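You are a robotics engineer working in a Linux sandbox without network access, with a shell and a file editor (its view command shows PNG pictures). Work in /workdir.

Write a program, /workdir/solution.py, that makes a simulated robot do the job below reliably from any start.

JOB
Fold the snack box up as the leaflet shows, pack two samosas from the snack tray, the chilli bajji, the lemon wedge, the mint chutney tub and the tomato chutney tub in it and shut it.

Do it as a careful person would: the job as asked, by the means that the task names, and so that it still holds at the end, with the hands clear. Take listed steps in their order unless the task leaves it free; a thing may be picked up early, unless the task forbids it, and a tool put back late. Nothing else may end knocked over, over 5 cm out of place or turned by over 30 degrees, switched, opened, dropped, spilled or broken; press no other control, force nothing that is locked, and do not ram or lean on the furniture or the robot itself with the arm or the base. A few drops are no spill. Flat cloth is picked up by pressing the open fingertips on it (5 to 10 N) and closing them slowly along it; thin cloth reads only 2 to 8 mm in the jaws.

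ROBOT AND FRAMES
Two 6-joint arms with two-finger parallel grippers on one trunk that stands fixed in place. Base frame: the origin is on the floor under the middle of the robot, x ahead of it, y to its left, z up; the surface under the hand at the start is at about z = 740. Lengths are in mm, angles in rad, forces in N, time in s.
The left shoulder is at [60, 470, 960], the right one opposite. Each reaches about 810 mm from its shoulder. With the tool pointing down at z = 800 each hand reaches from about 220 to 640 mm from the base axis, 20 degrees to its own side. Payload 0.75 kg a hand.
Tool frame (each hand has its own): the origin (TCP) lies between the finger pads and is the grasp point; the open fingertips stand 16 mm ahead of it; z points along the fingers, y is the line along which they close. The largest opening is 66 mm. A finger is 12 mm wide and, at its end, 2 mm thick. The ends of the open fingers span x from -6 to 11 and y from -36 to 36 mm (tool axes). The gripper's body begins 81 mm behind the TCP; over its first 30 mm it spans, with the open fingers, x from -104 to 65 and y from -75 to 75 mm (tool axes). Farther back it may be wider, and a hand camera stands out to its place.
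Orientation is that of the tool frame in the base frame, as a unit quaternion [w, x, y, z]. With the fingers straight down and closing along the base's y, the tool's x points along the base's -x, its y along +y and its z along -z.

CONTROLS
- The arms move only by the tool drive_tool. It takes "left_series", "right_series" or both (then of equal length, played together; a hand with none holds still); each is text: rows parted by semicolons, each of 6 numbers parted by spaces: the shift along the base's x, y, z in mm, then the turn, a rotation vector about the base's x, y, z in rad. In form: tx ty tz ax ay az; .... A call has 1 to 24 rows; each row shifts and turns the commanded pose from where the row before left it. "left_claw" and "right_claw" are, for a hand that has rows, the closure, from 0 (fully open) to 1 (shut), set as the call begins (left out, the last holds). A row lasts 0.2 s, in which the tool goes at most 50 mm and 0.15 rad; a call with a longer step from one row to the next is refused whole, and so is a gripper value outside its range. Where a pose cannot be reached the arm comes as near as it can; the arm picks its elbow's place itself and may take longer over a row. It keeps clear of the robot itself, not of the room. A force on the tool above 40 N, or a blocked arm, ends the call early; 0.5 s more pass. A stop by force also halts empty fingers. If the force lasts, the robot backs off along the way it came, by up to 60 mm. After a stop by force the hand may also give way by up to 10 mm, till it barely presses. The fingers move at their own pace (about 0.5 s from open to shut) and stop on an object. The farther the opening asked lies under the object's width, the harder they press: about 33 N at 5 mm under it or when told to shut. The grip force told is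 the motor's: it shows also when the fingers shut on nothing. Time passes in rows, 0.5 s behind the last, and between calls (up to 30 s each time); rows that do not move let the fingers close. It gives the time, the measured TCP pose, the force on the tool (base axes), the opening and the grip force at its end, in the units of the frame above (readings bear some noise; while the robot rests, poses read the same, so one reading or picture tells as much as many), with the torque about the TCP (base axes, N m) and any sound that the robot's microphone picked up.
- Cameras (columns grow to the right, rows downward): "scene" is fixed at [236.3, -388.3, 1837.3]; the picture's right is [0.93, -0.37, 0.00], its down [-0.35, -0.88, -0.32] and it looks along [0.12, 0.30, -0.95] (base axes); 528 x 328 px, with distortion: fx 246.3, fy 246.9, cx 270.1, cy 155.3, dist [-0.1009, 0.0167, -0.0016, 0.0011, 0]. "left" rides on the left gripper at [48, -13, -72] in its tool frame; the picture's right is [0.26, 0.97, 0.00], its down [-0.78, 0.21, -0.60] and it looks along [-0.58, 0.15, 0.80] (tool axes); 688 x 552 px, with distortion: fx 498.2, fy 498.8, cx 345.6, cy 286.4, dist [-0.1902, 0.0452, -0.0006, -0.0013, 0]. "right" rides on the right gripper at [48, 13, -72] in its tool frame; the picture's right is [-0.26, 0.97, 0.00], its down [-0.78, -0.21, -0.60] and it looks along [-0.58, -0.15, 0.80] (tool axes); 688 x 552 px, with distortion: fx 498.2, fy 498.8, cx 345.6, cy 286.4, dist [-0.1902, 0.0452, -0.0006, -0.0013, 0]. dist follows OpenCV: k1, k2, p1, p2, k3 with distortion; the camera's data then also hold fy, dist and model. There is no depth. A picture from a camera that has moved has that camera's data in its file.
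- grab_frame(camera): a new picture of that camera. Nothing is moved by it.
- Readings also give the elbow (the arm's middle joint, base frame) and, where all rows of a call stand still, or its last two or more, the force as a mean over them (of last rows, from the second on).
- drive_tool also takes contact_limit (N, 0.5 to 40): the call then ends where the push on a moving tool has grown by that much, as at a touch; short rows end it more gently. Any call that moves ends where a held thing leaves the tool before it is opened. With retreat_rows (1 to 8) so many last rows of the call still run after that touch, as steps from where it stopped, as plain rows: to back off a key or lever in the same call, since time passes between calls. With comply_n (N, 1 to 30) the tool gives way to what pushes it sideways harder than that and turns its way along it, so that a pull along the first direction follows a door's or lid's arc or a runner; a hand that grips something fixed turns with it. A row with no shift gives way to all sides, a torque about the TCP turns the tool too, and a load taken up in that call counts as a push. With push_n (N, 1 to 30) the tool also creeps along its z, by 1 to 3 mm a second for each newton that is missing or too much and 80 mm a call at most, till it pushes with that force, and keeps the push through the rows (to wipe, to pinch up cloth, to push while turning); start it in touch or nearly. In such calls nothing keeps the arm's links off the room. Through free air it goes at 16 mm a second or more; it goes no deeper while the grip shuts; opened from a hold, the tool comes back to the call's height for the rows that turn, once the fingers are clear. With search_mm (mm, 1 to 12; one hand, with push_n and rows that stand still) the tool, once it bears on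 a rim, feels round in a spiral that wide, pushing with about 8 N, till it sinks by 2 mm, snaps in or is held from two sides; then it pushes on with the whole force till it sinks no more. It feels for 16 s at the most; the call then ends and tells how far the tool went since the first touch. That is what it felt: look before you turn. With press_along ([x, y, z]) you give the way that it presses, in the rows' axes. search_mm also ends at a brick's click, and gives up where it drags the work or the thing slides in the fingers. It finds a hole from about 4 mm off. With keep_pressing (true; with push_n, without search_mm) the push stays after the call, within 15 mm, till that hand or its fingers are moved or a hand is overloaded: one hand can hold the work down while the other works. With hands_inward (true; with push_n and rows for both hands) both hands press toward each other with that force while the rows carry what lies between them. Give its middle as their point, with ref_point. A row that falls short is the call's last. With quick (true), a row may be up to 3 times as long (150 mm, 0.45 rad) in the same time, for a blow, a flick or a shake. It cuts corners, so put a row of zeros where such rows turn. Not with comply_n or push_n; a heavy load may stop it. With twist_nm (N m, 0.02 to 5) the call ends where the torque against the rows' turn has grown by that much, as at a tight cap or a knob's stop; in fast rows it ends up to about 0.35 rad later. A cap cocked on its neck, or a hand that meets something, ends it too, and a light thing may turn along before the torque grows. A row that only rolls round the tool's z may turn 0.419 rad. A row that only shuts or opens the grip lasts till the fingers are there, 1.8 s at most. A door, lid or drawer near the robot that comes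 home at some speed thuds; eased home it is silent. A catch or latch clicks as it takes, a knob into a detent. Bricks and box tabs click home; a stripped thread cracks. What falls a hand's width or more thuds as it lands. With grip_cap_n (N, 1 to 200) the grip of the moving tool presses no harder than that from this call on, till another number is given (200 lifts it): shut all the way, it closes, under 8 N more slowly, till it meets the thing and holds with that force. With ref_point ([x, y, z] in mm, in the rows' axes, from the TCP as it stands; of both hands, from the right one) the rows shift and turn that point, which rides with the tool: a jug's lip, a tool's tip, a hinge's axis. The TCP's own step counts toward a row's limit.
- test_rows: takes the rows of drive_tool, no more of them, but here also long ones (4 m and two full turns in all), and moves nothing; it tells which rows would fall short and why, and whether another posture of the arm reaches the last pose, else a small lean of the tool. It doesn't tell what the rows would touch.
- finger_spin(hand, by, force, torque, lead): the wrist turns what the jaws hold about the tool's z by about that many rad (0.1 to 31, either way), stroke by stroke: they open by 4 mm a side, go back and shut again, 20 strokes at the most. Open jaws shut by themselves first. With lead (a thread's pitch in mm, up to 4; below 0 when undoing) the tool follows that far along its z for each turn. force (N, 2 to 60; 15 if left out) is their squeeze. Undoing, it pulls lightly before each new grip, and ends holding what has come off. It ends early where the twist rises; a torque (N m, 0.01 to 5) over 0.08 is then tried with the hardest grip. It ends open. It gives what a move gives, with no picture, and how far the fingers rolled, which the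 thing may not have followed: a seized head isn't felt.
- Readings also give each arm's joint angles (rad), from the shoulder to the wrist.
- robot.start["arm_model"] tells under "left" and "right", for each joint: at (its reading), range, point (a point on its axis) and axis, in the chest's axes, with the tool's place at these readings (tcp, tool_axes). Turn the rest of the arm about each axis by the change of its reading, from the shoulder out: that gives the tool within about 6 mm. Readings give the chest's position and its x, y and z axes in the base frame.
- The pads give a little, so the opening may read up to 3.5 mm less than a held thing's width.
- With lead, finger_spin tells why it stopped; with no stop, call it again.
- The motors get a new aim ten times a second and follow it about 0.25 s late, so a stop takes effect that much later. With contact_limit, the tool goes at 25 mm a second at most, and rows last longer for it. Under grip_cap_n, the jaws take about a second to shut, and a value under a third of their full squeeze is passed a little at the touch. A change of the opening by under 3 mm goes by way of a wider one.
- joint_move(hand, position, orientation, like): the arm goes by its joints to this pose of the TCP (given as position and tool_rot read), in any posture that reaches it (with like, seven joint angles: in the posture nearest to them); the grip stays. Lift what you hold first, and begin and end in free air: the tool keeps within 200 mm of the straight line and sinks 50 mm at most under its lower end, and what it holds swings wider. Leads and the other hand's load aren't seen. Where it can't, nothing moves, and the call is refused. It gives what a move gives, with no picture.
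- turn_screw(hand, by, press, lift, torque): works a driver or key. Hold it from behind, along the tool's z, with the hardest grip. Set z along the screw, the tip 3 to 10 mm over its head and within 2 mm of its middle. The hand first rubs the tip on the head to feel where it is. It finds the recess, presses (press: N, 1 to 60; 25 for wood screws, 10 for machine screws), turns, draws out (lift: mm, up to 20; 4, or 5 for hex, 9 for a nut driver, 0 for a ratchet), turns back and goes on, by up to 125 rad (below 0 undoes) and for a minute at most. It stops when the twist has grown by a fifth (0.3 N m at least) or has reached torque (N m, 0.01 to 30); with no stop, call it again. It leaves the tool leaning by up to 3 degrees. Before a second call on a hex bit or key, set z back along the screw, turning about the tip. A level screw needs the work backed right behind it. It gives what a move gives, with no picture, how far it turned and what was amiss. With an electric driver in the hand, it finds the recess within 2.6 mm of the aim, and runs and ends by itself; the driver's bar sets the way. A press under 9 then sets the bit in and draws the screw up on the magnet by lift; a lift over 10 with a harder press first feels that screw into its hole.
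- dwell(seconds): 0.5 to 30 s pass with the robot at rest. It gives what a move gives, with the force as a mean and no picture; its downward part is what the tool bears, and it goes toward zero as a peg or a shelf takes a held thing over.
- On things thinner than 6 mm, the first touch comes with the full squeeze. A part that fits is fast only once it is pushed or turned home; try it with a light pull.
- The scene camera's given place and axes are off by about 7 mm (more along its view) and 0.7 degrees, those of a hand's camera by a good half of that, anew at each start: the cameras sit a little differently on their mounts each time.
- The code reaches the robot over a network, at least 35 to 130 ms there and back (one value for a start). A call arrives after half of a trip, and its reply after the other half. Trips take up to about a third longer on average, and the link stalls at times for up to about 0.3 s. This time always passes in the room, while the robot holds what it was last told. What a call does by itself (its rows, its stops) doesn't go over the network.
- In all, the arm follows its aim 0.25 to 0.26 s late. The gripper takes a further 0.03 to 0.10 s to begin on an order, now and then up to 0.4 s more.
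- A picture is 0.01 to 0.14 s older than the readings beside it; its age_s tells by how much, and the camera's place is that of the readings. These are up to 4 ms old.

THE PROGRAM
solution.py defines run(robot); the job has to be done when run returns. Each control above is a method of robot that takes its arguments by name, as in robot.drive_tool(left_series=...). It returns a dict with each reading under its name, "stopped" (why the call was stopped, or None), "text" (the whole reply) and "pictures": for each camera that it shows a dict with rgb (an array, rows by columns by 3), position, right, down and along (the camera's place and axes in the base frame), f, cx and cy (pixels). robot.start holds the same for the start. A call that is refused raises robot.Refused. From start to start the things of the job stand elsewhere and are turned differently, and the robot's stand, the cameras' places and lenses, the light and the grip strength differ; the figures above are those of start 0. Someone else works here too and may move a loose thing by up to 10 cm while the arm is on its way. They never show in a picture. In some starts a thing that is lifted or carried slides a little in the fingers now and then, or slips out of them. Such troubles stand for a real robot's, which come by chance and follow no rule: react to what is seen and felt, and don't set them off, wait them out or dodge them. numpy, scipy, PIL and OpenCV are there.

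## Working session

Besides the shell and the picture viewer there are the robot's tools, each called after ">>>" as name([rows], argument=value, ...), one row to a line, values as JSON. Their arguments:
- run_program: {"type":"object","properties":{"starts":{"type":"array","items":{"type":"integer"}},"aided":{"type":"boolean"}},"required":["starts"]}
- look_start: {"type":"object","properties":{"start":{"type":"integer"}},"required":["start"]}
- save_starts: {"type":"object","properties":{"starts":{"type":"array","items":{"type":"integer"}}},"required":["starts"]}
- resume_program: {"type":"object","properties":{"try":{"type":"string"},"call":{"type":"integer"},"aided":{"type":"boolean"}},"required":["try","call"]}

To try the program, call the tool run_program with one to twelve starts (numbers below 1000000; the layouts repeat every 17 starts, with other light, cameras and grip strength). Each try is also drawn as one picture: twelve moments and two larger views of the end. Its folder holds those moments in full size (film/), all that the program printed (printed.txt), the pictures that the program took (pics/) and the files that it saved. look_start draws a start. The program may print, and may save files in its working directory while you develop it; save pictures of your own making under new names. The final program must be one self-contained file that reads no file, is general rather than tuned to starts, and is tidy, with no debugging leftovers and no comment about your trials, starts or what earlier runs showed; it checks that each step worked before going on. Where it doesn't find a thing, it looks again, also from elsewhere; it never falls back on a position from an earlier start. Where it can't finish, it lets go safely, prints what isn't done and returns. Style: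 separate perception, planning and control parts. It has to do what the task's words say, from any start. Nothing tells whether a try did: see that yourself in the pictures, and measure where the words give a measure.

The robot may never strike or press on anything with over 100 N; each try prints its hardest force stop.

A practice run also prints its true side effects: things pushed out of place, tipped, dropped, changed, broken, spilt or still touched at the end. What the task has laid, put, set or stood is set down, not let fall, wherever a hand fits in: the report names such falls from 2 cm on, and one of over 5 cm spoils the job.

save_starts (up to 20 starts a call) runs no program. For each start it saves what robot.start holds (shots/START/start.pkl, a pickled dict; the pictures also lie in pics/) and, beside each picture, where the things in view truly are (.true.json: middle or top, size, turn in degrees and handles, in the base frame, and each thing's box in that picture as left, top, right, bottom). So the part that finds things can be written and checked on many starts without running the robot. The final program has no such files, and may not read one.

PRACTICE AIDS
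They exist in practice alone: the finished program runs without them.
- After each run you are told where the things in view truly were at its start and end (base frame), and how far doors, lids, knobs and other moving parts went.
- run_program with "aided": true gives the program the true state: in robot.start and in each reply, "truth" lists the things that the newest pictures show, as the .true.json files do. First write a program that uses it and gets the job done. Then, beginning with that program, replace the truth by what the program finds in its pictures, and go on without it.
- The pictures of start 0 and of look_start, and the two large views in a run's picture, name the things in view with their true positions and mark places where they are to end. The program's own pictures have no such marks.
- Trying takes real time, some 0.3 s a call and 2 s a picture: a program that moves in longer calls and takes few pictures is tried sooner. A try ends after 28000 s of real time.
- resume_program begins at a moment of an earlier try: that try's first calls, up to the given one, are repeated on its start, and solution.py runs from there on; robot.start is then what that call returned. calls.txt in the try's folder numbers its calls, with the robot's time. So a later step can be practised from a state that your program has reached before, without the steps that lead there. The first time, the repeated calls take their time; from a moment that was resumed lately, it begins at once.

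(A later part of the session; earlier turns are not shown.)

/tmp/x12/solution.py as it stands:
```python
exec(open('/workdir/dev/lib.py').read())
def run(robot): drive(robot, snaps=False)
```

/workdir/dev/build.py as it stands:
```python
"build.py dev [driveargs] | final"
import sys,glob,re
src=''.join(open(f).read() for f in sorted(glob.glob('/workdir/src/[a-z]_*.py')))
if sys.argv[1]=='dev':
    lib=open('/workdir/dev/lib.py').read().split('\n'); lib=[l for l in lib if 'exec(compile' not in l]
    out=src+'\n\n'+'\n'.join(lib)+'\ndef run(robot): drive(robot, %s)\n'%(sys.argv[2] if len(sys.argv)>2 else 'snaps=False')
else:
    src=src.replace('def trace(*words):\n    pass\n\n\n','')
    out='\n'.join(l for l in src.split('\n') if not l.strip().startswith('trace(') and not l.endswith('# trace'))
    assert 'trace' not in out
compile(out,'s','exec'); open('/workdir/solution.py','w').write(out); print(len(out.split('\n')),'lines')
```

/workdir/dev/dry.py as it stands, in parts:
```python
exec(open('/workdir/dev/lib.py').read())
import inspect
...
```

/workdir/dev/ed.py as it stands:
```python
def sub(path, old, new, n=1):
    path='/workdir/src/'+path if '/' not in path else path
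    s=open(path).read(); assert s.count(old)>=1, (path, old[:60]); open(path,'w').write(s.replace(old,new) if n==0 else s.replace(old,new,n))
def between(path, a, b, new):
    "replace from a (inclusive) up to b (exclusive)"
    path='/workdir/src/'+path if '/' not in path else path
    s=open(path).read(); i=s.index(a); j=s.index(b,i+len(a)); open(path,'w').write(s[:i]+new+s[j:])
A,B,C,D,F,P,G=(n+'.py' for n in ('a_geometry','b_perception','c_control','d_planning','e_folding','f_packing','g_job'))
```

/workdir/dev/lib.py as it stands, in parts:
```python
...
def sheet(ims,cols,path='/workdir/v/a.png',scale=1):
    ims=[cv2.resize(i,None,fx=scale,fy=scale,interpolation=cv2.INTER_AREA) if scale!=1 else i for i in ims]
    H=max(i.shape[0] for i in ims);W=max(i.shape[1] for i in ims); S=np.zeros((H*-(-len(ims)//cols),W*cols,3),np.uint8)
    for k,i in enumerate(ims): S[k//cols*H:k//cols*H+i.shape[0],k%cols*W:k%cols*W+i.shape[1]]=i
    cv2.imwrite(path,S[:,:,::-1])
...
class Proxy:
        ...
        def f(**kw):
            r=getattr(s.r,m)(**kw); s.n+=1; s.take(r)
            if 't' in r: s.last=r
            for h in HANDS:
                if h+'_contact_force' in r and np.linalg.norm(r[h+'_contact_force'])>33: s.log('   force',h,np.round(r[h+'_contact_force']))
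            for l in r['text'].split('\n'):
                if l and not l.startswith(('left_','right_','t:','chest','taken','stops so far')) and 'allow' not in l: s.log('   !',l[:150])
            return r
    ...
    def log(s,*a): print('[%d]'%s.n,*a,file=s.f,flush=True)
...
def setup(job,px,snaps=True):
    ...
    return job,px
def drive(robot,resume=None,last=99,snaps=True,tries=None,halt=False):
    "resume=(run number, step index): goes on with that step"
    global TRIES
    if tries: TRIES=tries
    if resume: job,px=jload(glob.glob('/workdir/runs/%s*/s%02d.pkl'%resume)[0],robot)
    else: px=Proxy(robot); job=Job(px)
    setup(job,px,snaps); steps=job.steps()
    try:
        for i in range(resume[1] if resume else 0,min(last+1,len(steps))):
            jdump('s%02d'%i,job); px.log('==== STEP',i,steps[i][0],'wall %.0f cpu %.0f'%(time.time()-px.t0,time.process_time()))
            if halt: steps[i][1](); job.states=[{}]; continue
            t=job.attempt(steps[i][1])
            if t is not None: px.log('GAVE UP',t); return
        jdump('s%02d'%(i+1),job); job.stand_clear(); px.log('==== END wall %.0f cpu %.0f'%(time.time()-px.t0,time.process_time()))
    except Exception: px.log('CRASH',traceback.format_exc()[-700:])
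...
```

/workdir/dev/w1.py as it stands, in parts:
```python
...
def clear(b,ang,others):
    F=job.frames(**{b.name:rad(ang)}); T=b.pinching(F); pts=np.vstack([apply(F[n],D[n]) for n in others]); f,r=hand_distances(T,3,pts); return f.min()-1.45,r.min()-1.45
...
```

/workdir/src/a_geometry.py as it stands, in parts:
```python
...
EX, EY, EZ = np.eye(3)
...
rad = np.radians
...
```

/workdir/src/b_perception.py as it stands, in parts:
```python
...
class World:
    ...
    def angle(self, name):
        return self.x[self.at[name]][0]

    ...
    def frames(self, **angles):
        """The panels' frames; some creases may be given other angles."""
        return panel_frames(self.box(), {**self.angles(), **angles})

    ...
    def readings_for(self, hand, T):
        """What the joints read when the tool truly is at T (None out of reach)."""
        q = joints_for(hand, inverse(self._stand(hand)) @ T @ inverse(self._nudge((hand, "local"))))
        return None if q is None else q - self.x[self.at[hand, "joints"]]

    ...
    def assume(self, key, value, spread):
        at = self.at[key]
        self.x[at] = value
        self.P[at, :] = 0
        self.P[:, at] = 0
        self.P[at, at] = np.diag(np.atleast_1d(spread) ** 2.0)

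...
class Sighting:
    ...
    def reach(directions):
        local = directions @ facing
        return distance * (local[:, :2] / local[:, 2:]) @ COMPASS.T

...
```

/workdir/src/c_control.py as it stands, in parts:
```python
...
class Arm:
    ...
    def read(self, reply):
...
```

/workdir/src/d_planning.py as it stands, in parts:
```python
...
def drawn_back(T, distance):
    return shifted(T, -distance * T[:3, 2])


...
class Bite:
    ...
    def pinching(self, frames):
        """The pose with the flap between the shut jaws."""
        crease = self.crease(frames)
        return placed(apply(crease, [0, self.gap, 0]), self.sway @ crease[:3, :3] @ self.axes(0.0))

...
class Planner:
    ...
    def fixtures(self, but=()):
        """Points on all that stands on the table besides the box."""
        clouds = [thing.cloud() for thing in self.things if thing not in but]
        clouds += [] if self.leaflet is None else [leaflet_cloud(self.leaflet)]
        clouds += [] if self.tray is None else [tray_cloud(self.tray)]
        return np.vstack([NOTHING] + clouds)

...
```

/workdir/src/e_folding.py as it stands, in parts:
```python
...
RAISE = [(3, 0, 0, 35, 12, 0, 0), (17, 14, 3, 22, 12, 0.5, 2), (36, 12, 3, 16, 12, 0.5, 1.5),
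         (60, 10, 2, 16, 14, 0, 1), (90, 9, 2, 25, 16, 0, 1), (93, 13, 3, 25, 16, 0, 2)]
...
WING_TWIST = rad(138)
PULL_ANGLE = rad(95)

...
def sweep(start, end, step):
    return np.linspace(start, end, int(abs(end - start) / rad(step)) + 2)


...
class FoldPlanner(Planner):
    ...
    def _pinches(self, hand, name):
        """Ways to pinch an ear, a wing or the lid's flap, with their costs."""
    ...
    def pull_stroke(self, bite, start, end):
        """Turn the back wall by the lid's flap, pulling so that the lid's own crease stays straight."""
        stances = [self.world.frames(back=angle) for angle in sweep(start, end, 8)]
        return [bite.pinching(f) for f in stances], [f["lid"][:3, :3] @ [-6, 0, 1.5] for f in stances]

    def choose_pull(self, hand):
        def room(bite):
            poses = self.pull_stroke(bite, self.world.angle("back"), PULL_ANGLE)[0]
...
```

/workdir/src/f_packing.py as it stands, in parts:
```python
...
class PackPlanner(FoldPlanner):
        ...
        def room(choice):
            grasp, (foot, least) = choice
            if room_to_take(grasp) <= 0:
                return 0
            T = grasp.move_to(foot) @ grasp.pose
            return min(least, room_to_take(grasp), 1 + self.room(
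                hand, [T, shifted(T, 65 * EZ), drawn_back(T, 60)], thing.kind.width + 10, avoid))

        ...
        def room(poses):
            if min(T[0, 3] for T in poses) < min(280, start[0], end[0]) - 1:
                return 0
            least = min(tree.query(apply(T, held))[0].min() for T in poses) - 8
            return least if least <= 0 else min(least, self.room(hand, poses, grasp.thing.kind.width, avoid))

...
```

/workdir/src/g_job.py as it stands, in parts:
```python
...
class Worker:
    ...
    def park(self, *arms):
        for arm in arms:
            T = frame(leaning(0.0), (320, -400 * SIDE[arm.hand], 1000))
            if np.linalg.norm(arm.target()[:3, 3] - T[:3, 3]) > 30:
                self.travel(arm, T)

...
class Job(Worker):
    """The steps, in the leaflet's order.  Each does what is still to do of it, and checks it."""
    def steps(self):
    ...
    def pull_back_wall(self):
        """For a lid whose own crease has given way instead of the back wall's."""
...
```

```bash
cd /workdir && ls runs/067_start36 | grep -v jpg; ls runs/067_start36/film; python - <<'E'
exec(open('dev/lib.py').read())
ims=[]
for k in (36,39,29,41,44,45,50,23,35,38):
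    ps=sorted(glob.glob('runs/067_start%d/pics/*_left.png'%k)); ims.append(cv2.imread(ps[-1])[:,:,::-1])
sheet(ims,5,scale=.45)
E
```

```text
calls.txt
dbg.txt
film
film.png
pics
printed.txt
s00.pkl
s01.pkl
s02.pkl
s03.pkl
s04.pkl
s05.pkl
s06.pkl
s07.pkl
s08.pkl
s09.pkl
s10.pkl
s11.pkl
s12.pkl
s13.pkl
s14.pkl
s15.pkl
s16.pkl
s17.pkl
s18.pkl
solution.py
00_0s.png
01_40s.png
02_83s.png
03_132s.png
04_202s.png
05_297s.png
06_459s.png
07_631s.png
08_828s.png
09_968s.png
10_1075s.png
11_1231s.png
```

View /workdir/v/a.png

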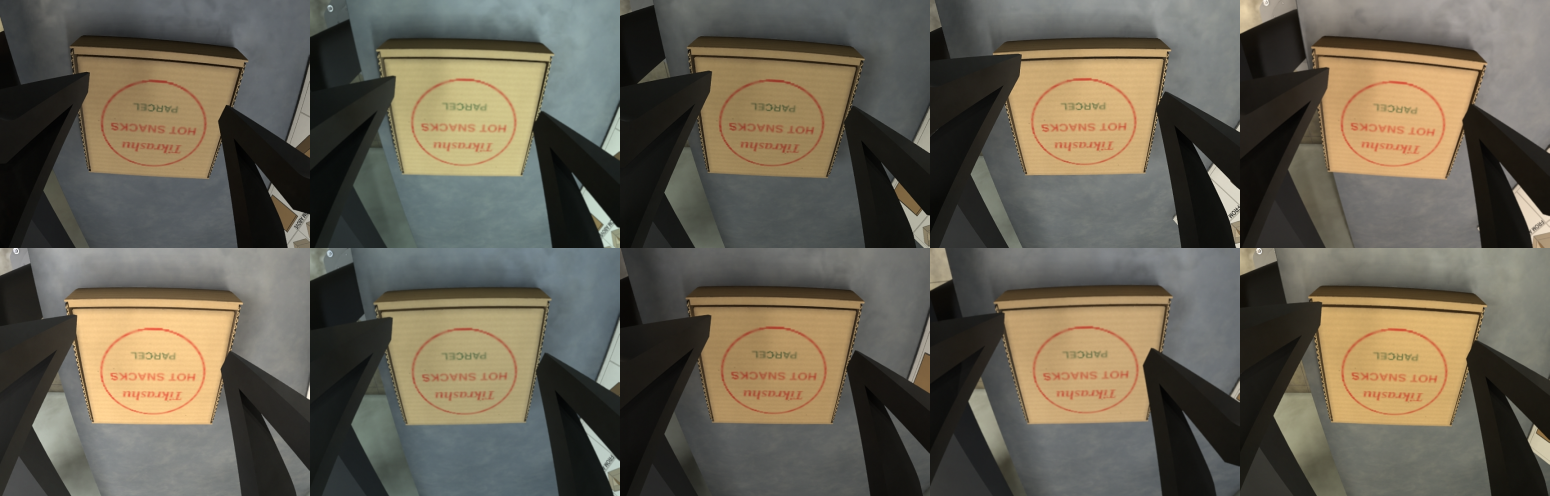

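```bash
cd /workdir && cat > dev/q9.py <<'E'
import sys; sys.argv=['dry',sys.argv[1],'8']
exec(open('/workdir/dev/dry.py').read()); verbose=True
w=job.world; x0=w.x.copy()
for b,l in ((7,15),(3,15),(15,10),(20,25),(2,35)):
    w.x=x0.copy(); w.assume('back',rad(b),.01); w.assume('lid',rad(l),.01); out.clear(); job.park(job.left,job.right)
    try: job.pull_back_wall()
    except Trouble as e: out.append('TROUBLE %s'%e)
    print(b,l,[o for o in out if 'look' not in o])
E
python dev/q9.py 0; python dev/q9.py 9; python - <<'E'
exec(open('/workdir/dev/ed.py').read())
sub('/workdir/dev/lib.py','''def drive(robot,resume=None,last=99,snaps=True,tries=None,halt=False):''','''def weaken(job,px,weak):
    "first lift of the back wall with a weak hold, in layouts whose box is near these places"
    c=px.truth.get('snack box',{}).get('centre',[0,0]); f=[f for x,y,f in weak if np.hypot(c[0]-x,c[1]-y)<4]; g=job.get_under
    def get_under(arm,bite,rows,helper,pinches,lift,force):
        if rows is RAISE and f: force=-f.pop()*EZ; px.log('SABOTAGE',force)
        g(arm,bite,rows,helper,pinches,lift,force)
    Job.get_under=staticmethod(get_under)
def drive(robot,resume=None,last=99,snaps=True,tries=None,halt=False,weak=()):''')
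sub('/workdir/dev/lib.py','''    setup(job,px,snaps); steps=job.steps()''','''    setup(job,px,snaps); steps=job.steps()
    if weak: weaken(job,px,weak)''')
E
python - <<'E'
import pickle,json
for k in (0,2,11):
    print(k,[a['centre'] for a in json.load(open('/workdir/shots/%d/pics/000_scene.true.json'%k))['things'] if a['name']=='snack box'])
E
```

```text
0 10s  <2> move the mint chutney (7,1.2); carry the mint chutney(12,1.2); BRING [430.  30.] 90 <5> BRING [365.  20.] 90
7 15 ['TROUBLE found no way to pull the back wall up']
3 15 ['TROUBLE found no way to pull the back wall up']
15 10 ['pull the back wall up(20,0.2)', 'hold the box down(20,0.4)']
20 25 ['pull the back wall up(16,0.5)', 'hold the box down(10,0.5)']
2 35 ['TROUBLE found no way to pull the back wall up']
9 12s  <2> BRING [430. -20.] 90 <5> BRING [365. -50.] 90 <8> BRING [380.  20.] 90
7 15 ['TROUBLE found no way to pull the back wall up']
3 15 ['TROUBLE found no way to pull the back wall up']
15 10 ['pull the back wall up(20,0.2)', 'hold the box down(20,0.4)']
20 25 ['pull the back wall up(11,0.5)', 'hold the box down(9,0.5)']
2 35 ['TROUBLE found no way to pull the back wall up']
0 [[461.0, 15.0, 741.0]]
2 [[424.0, -28.0, 741.0]]
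11 [[472.0, -16.0, 741.0]]
```

```bash
cd /workdir && cat > dev/q9.py <<'E'
import sys; sys.argv=['dry',sys.argv[1],'8']
exec(open('/workdir/dev/dry.py').read()); verbose=True
w=job.world; x0=w.x.copy(); np.set_printoptions(precision=2)
for b,l in ((7,15),(2,35)):
    w.x=x0.copy(); w.assume('back',rad(b),.01); w.assume('lid',rad(l),.01)
    for c,bite in list(pl._pinches('right','flap')):
        if bite.along not in(0,40) or bite.flip==-1 and bite.slant==0: continue
        poses=pl.pull_stroke(bite,rad(b),PULL_ANGLE)[0]; r=[round(pl.room('right',[T],10,pl.fixtures())) for T in [drawn_back(poses[0],45)]+poses[::2]+poses[-1:]]
        if bite.along==0: print(b,l,bite.along,round(np.degrees(bite.slant)),bite.flip,r,w.readings_for('right',drawn_back(poses[0],45)))
E
python dev/q9.py 0
```

```text
0 10s  <2> move the mint chutney (7,1.2); carry the mint chutney(12,1.2); BRING [430.  30.] 90 <5> BRING [365.  20.] 90
7 15 0 0 1 [40, 40, 40, 40, 40, 40, 39, -100, -100] [-0.26  0.5   2.22  1.18  1.32 -1.15]
7 15 0 20 1 [33, 36, 40, 40, 40, 40, -100, -100, -100] [-0.17  0.66  1.87  0.93  1.56 -0.92]
7 15 0 -20 1 [40, 40, 40, 30, 40, 40, 40, -100, -100] [-0.3   0.42  2.55  1.57  1.2  -1.52]
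7 15 0 40 1 [31, 33, 40, 40, 33, 6, -100, -100, -100] [-0.05  0.86  1.51  0.78  1.84 -0.78]
7 15 0 -40 1 [22, 34, 31, -26, 22, 40, 40, 40, 40] [-0.19  0.51  2.82  2.15  1.38 -1.99]
7 15 0 55 1 [3, 18, 18, 13, 1, -25, -100, -100, -100] [ 0.05  1.02  1.22  0.71  2.08 -0.71]
7 15 0 -55 1 [-38, 2, -19, 16, 40, 40, 40, 40, 40] [ 0.2   0.76  2.93  2.75  1.86 -2.09]
7 15 0 20 -1 [35, 36, 40, 0, 19, 40, -100, -100, -100] [-0.17  0.65  1.9   0.93  1.55  2.21]
7 15 0 -20 -1 [30, 32, 40, 15, 40, 40, 40, -100, -100] [-0.3   0.42  2.57  1.58  1.2   1.6 ]
7 15 0 40 -1 [31, 34, 40, -4, 18, 7, -100, -100, -100] [-0.06  0.84  1.54  0.77  1.84  2.35]
7 15 0 -40 -1 [-21, -17, 29, -14, 22, 40, 40, 40, 40] [-0.17  0.53  2.84  2.18  1.4   1.13]
7 15 0 55 -1 [3, 18, 18, -8, 1, -24, -100, -100, -100] [0.04 1.01 1.25 0.69 2.07 2.42]
7 15 0 -55 -1 [-45, -24, -14, 40, 40, 40, 40, 40, 40] [0.26 0.79 2.93 2.82 1.9  1.07]
2 35 0 0 1 [40, 40, 40, 40, 40, 30, -100, -100, -100] [-0.07  0.17  2.24  1.06  1.15 -0.76]
2 35 0 20 1 [40, 40, 40, 40, 40, -100, -100, -100, -100] [-0.02  0.41  1.89  0.84  1.46 -0.58]
2 35 0 -20 1 [40, 40, 27, 40, 40, 40, -100, -100, -100] [-0.05 -0.02  2.58  1.49  0.88 -1.09]
2 35 0 40 1 [37, 40, 40, 34, 4, -100, -100, -100, -100] [ 0.06  0.67  1.53  0.73  1.79 -0.47]
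2 35 0 -40 1 [17, 30, -27, 24, 40, 40, 40, -100, -100] [ 0.17 -0.09  2.86  2.38  0.8  -1.73]
2 35 0 55 1 [5, 21, 15, 2, -27, -100, -100, -100, -100] [ 0.13  0.87  1.24  0.69  2.06 -0.4 ]
2 35 0 -55 1 [-18, -21, 20, 40, 40, 40, 40, -100, -100] [ 0.6   0.08  2.96 -3.05  1.12 -2.13]
2 35 0 20 -1 [40, 40, 1, 21, 40, -100, -100, -100, -100] [-0.03  0.39  1.92  0.84  1.46  2.55]
2 35 0 -20 -1 [40, 40, 20, 40, 40, 40, -100, -100, -100] [-0.04 -0.04  2.6   1.51  0.87  2.04]
2 35 0 40 -1 [37, 40, -3, 19, 5, -100, -100, -100, -100] [0.05 0.65 1.56 0.72 1.79 2.66]
2 35 0 -40 -1 [15, 29, -13, 24, 40, 40, 40, -100, -100] [ 0.2  -0.09  2.88  2.43  0.81  1.38]
2 35 0 55 -1 [6, 21, -7, 2, -26, -100, -100, -100, -100] [0.12 0.85 1.27 0.68 2.05 2.73]
2 35 0 -55 -1 [-11, -16, 40, 40, 40, 40, 40, -100, -100] [ 0.65  0.11  2.97 -3.    1.16  1.01]
```

```bash
cd /workdir && python - <<'E'
exec(open('dev/ed.py').read())
between(F,'''        """Turn the back wall by the lid's flap''','''        return [bite.pinching(f) for f''','''        """Turn the back wall by the lid's flap, pulling so that the lid's own crease stays straight.
        Near the top the flap is bent back a little, which keeps the hand in reach."""
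        lid = self.world.angle("lid")
        stances = [self.world.frames(back=back, flap=-np.clip(back + lid - rad(68), 0, rad(35)))
                   for back in sweep(start, end, 8)]
''')
sub(F,'PULL_ANGLE = rad(95)','PULL_ANGLE = rad(92)')
E
cat > dev/q9.py <<'E'
import sys; sys.argv=['dry',sys.argv[1],'8']
exec(open('/workdir/dev/dry.py').read()); verbose=True
w=job.world; x0=w.x.copy()
for b,l in ((7,15),(3,15),(15,10),(20,25),(2,35)):
    w.x=x0.copy(); w.assume('back',rad(b),.01); w.assume('lid',rad(l),.01); out.clear(); job.park(job.left,job.right)
    try: job.pull_back_wall()
    except Trouble as e: out.append('TROUBLE %s'%e)
    print(b,l,[o for o in out if 'look' not in o])
E
python dev/q9.py 0; python dev/q9.py 9
```

```text
0 10s  <2> move the mint chutney (7,1.2); carry the mint chutney(12,1.2); BRING [430.  30.] 90 <5> BRING [365.  20.] 90
7 15 ['pull the back wall up(20,0.0)', 'hold the box down(14,0.4)']
3 15 ['pull the back wall up(20,0.0)', 'hold the box down(14,0.4)']
15 10 ['pull the back wall up(20,0.0)', 'hold the box down(20,0.4)']
20 25 ['pull the back wall up(20,0.0)', 'hold the box down(11,0.5)']
2 35 ['pull the back wall up(20,0.2)', 'hold the box down(4,0.5)']
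9 12s  <2> BRING [430. -20.] 90 <5> BRING [365. -50.] 90 <8> BRING [380.  20.] 90
7 15 ['pull the back wall up(20,0.0)', 'hold the box down(14,0.4)']
3 15 ['pull the back wall up(18,0.4)', 'hold the box down(14,0.4)']
15 10 ['pull the back wall up(20,0.0)', 'hold the box down(20,0.4)']
20 25 ['pull the back wall up(20,0.0)', 'hold the box down(10,0.5)']
2 35 ['pull the back wall up(20,0.2)', 'hold the box down(3,0.5)']
```

```bash
cd /workdir && python dev/build.py dev "snaps=False, weak=[(461,15,3),(424,-28,2),(472,-16,5)]"
```

```text
3053 lines
```

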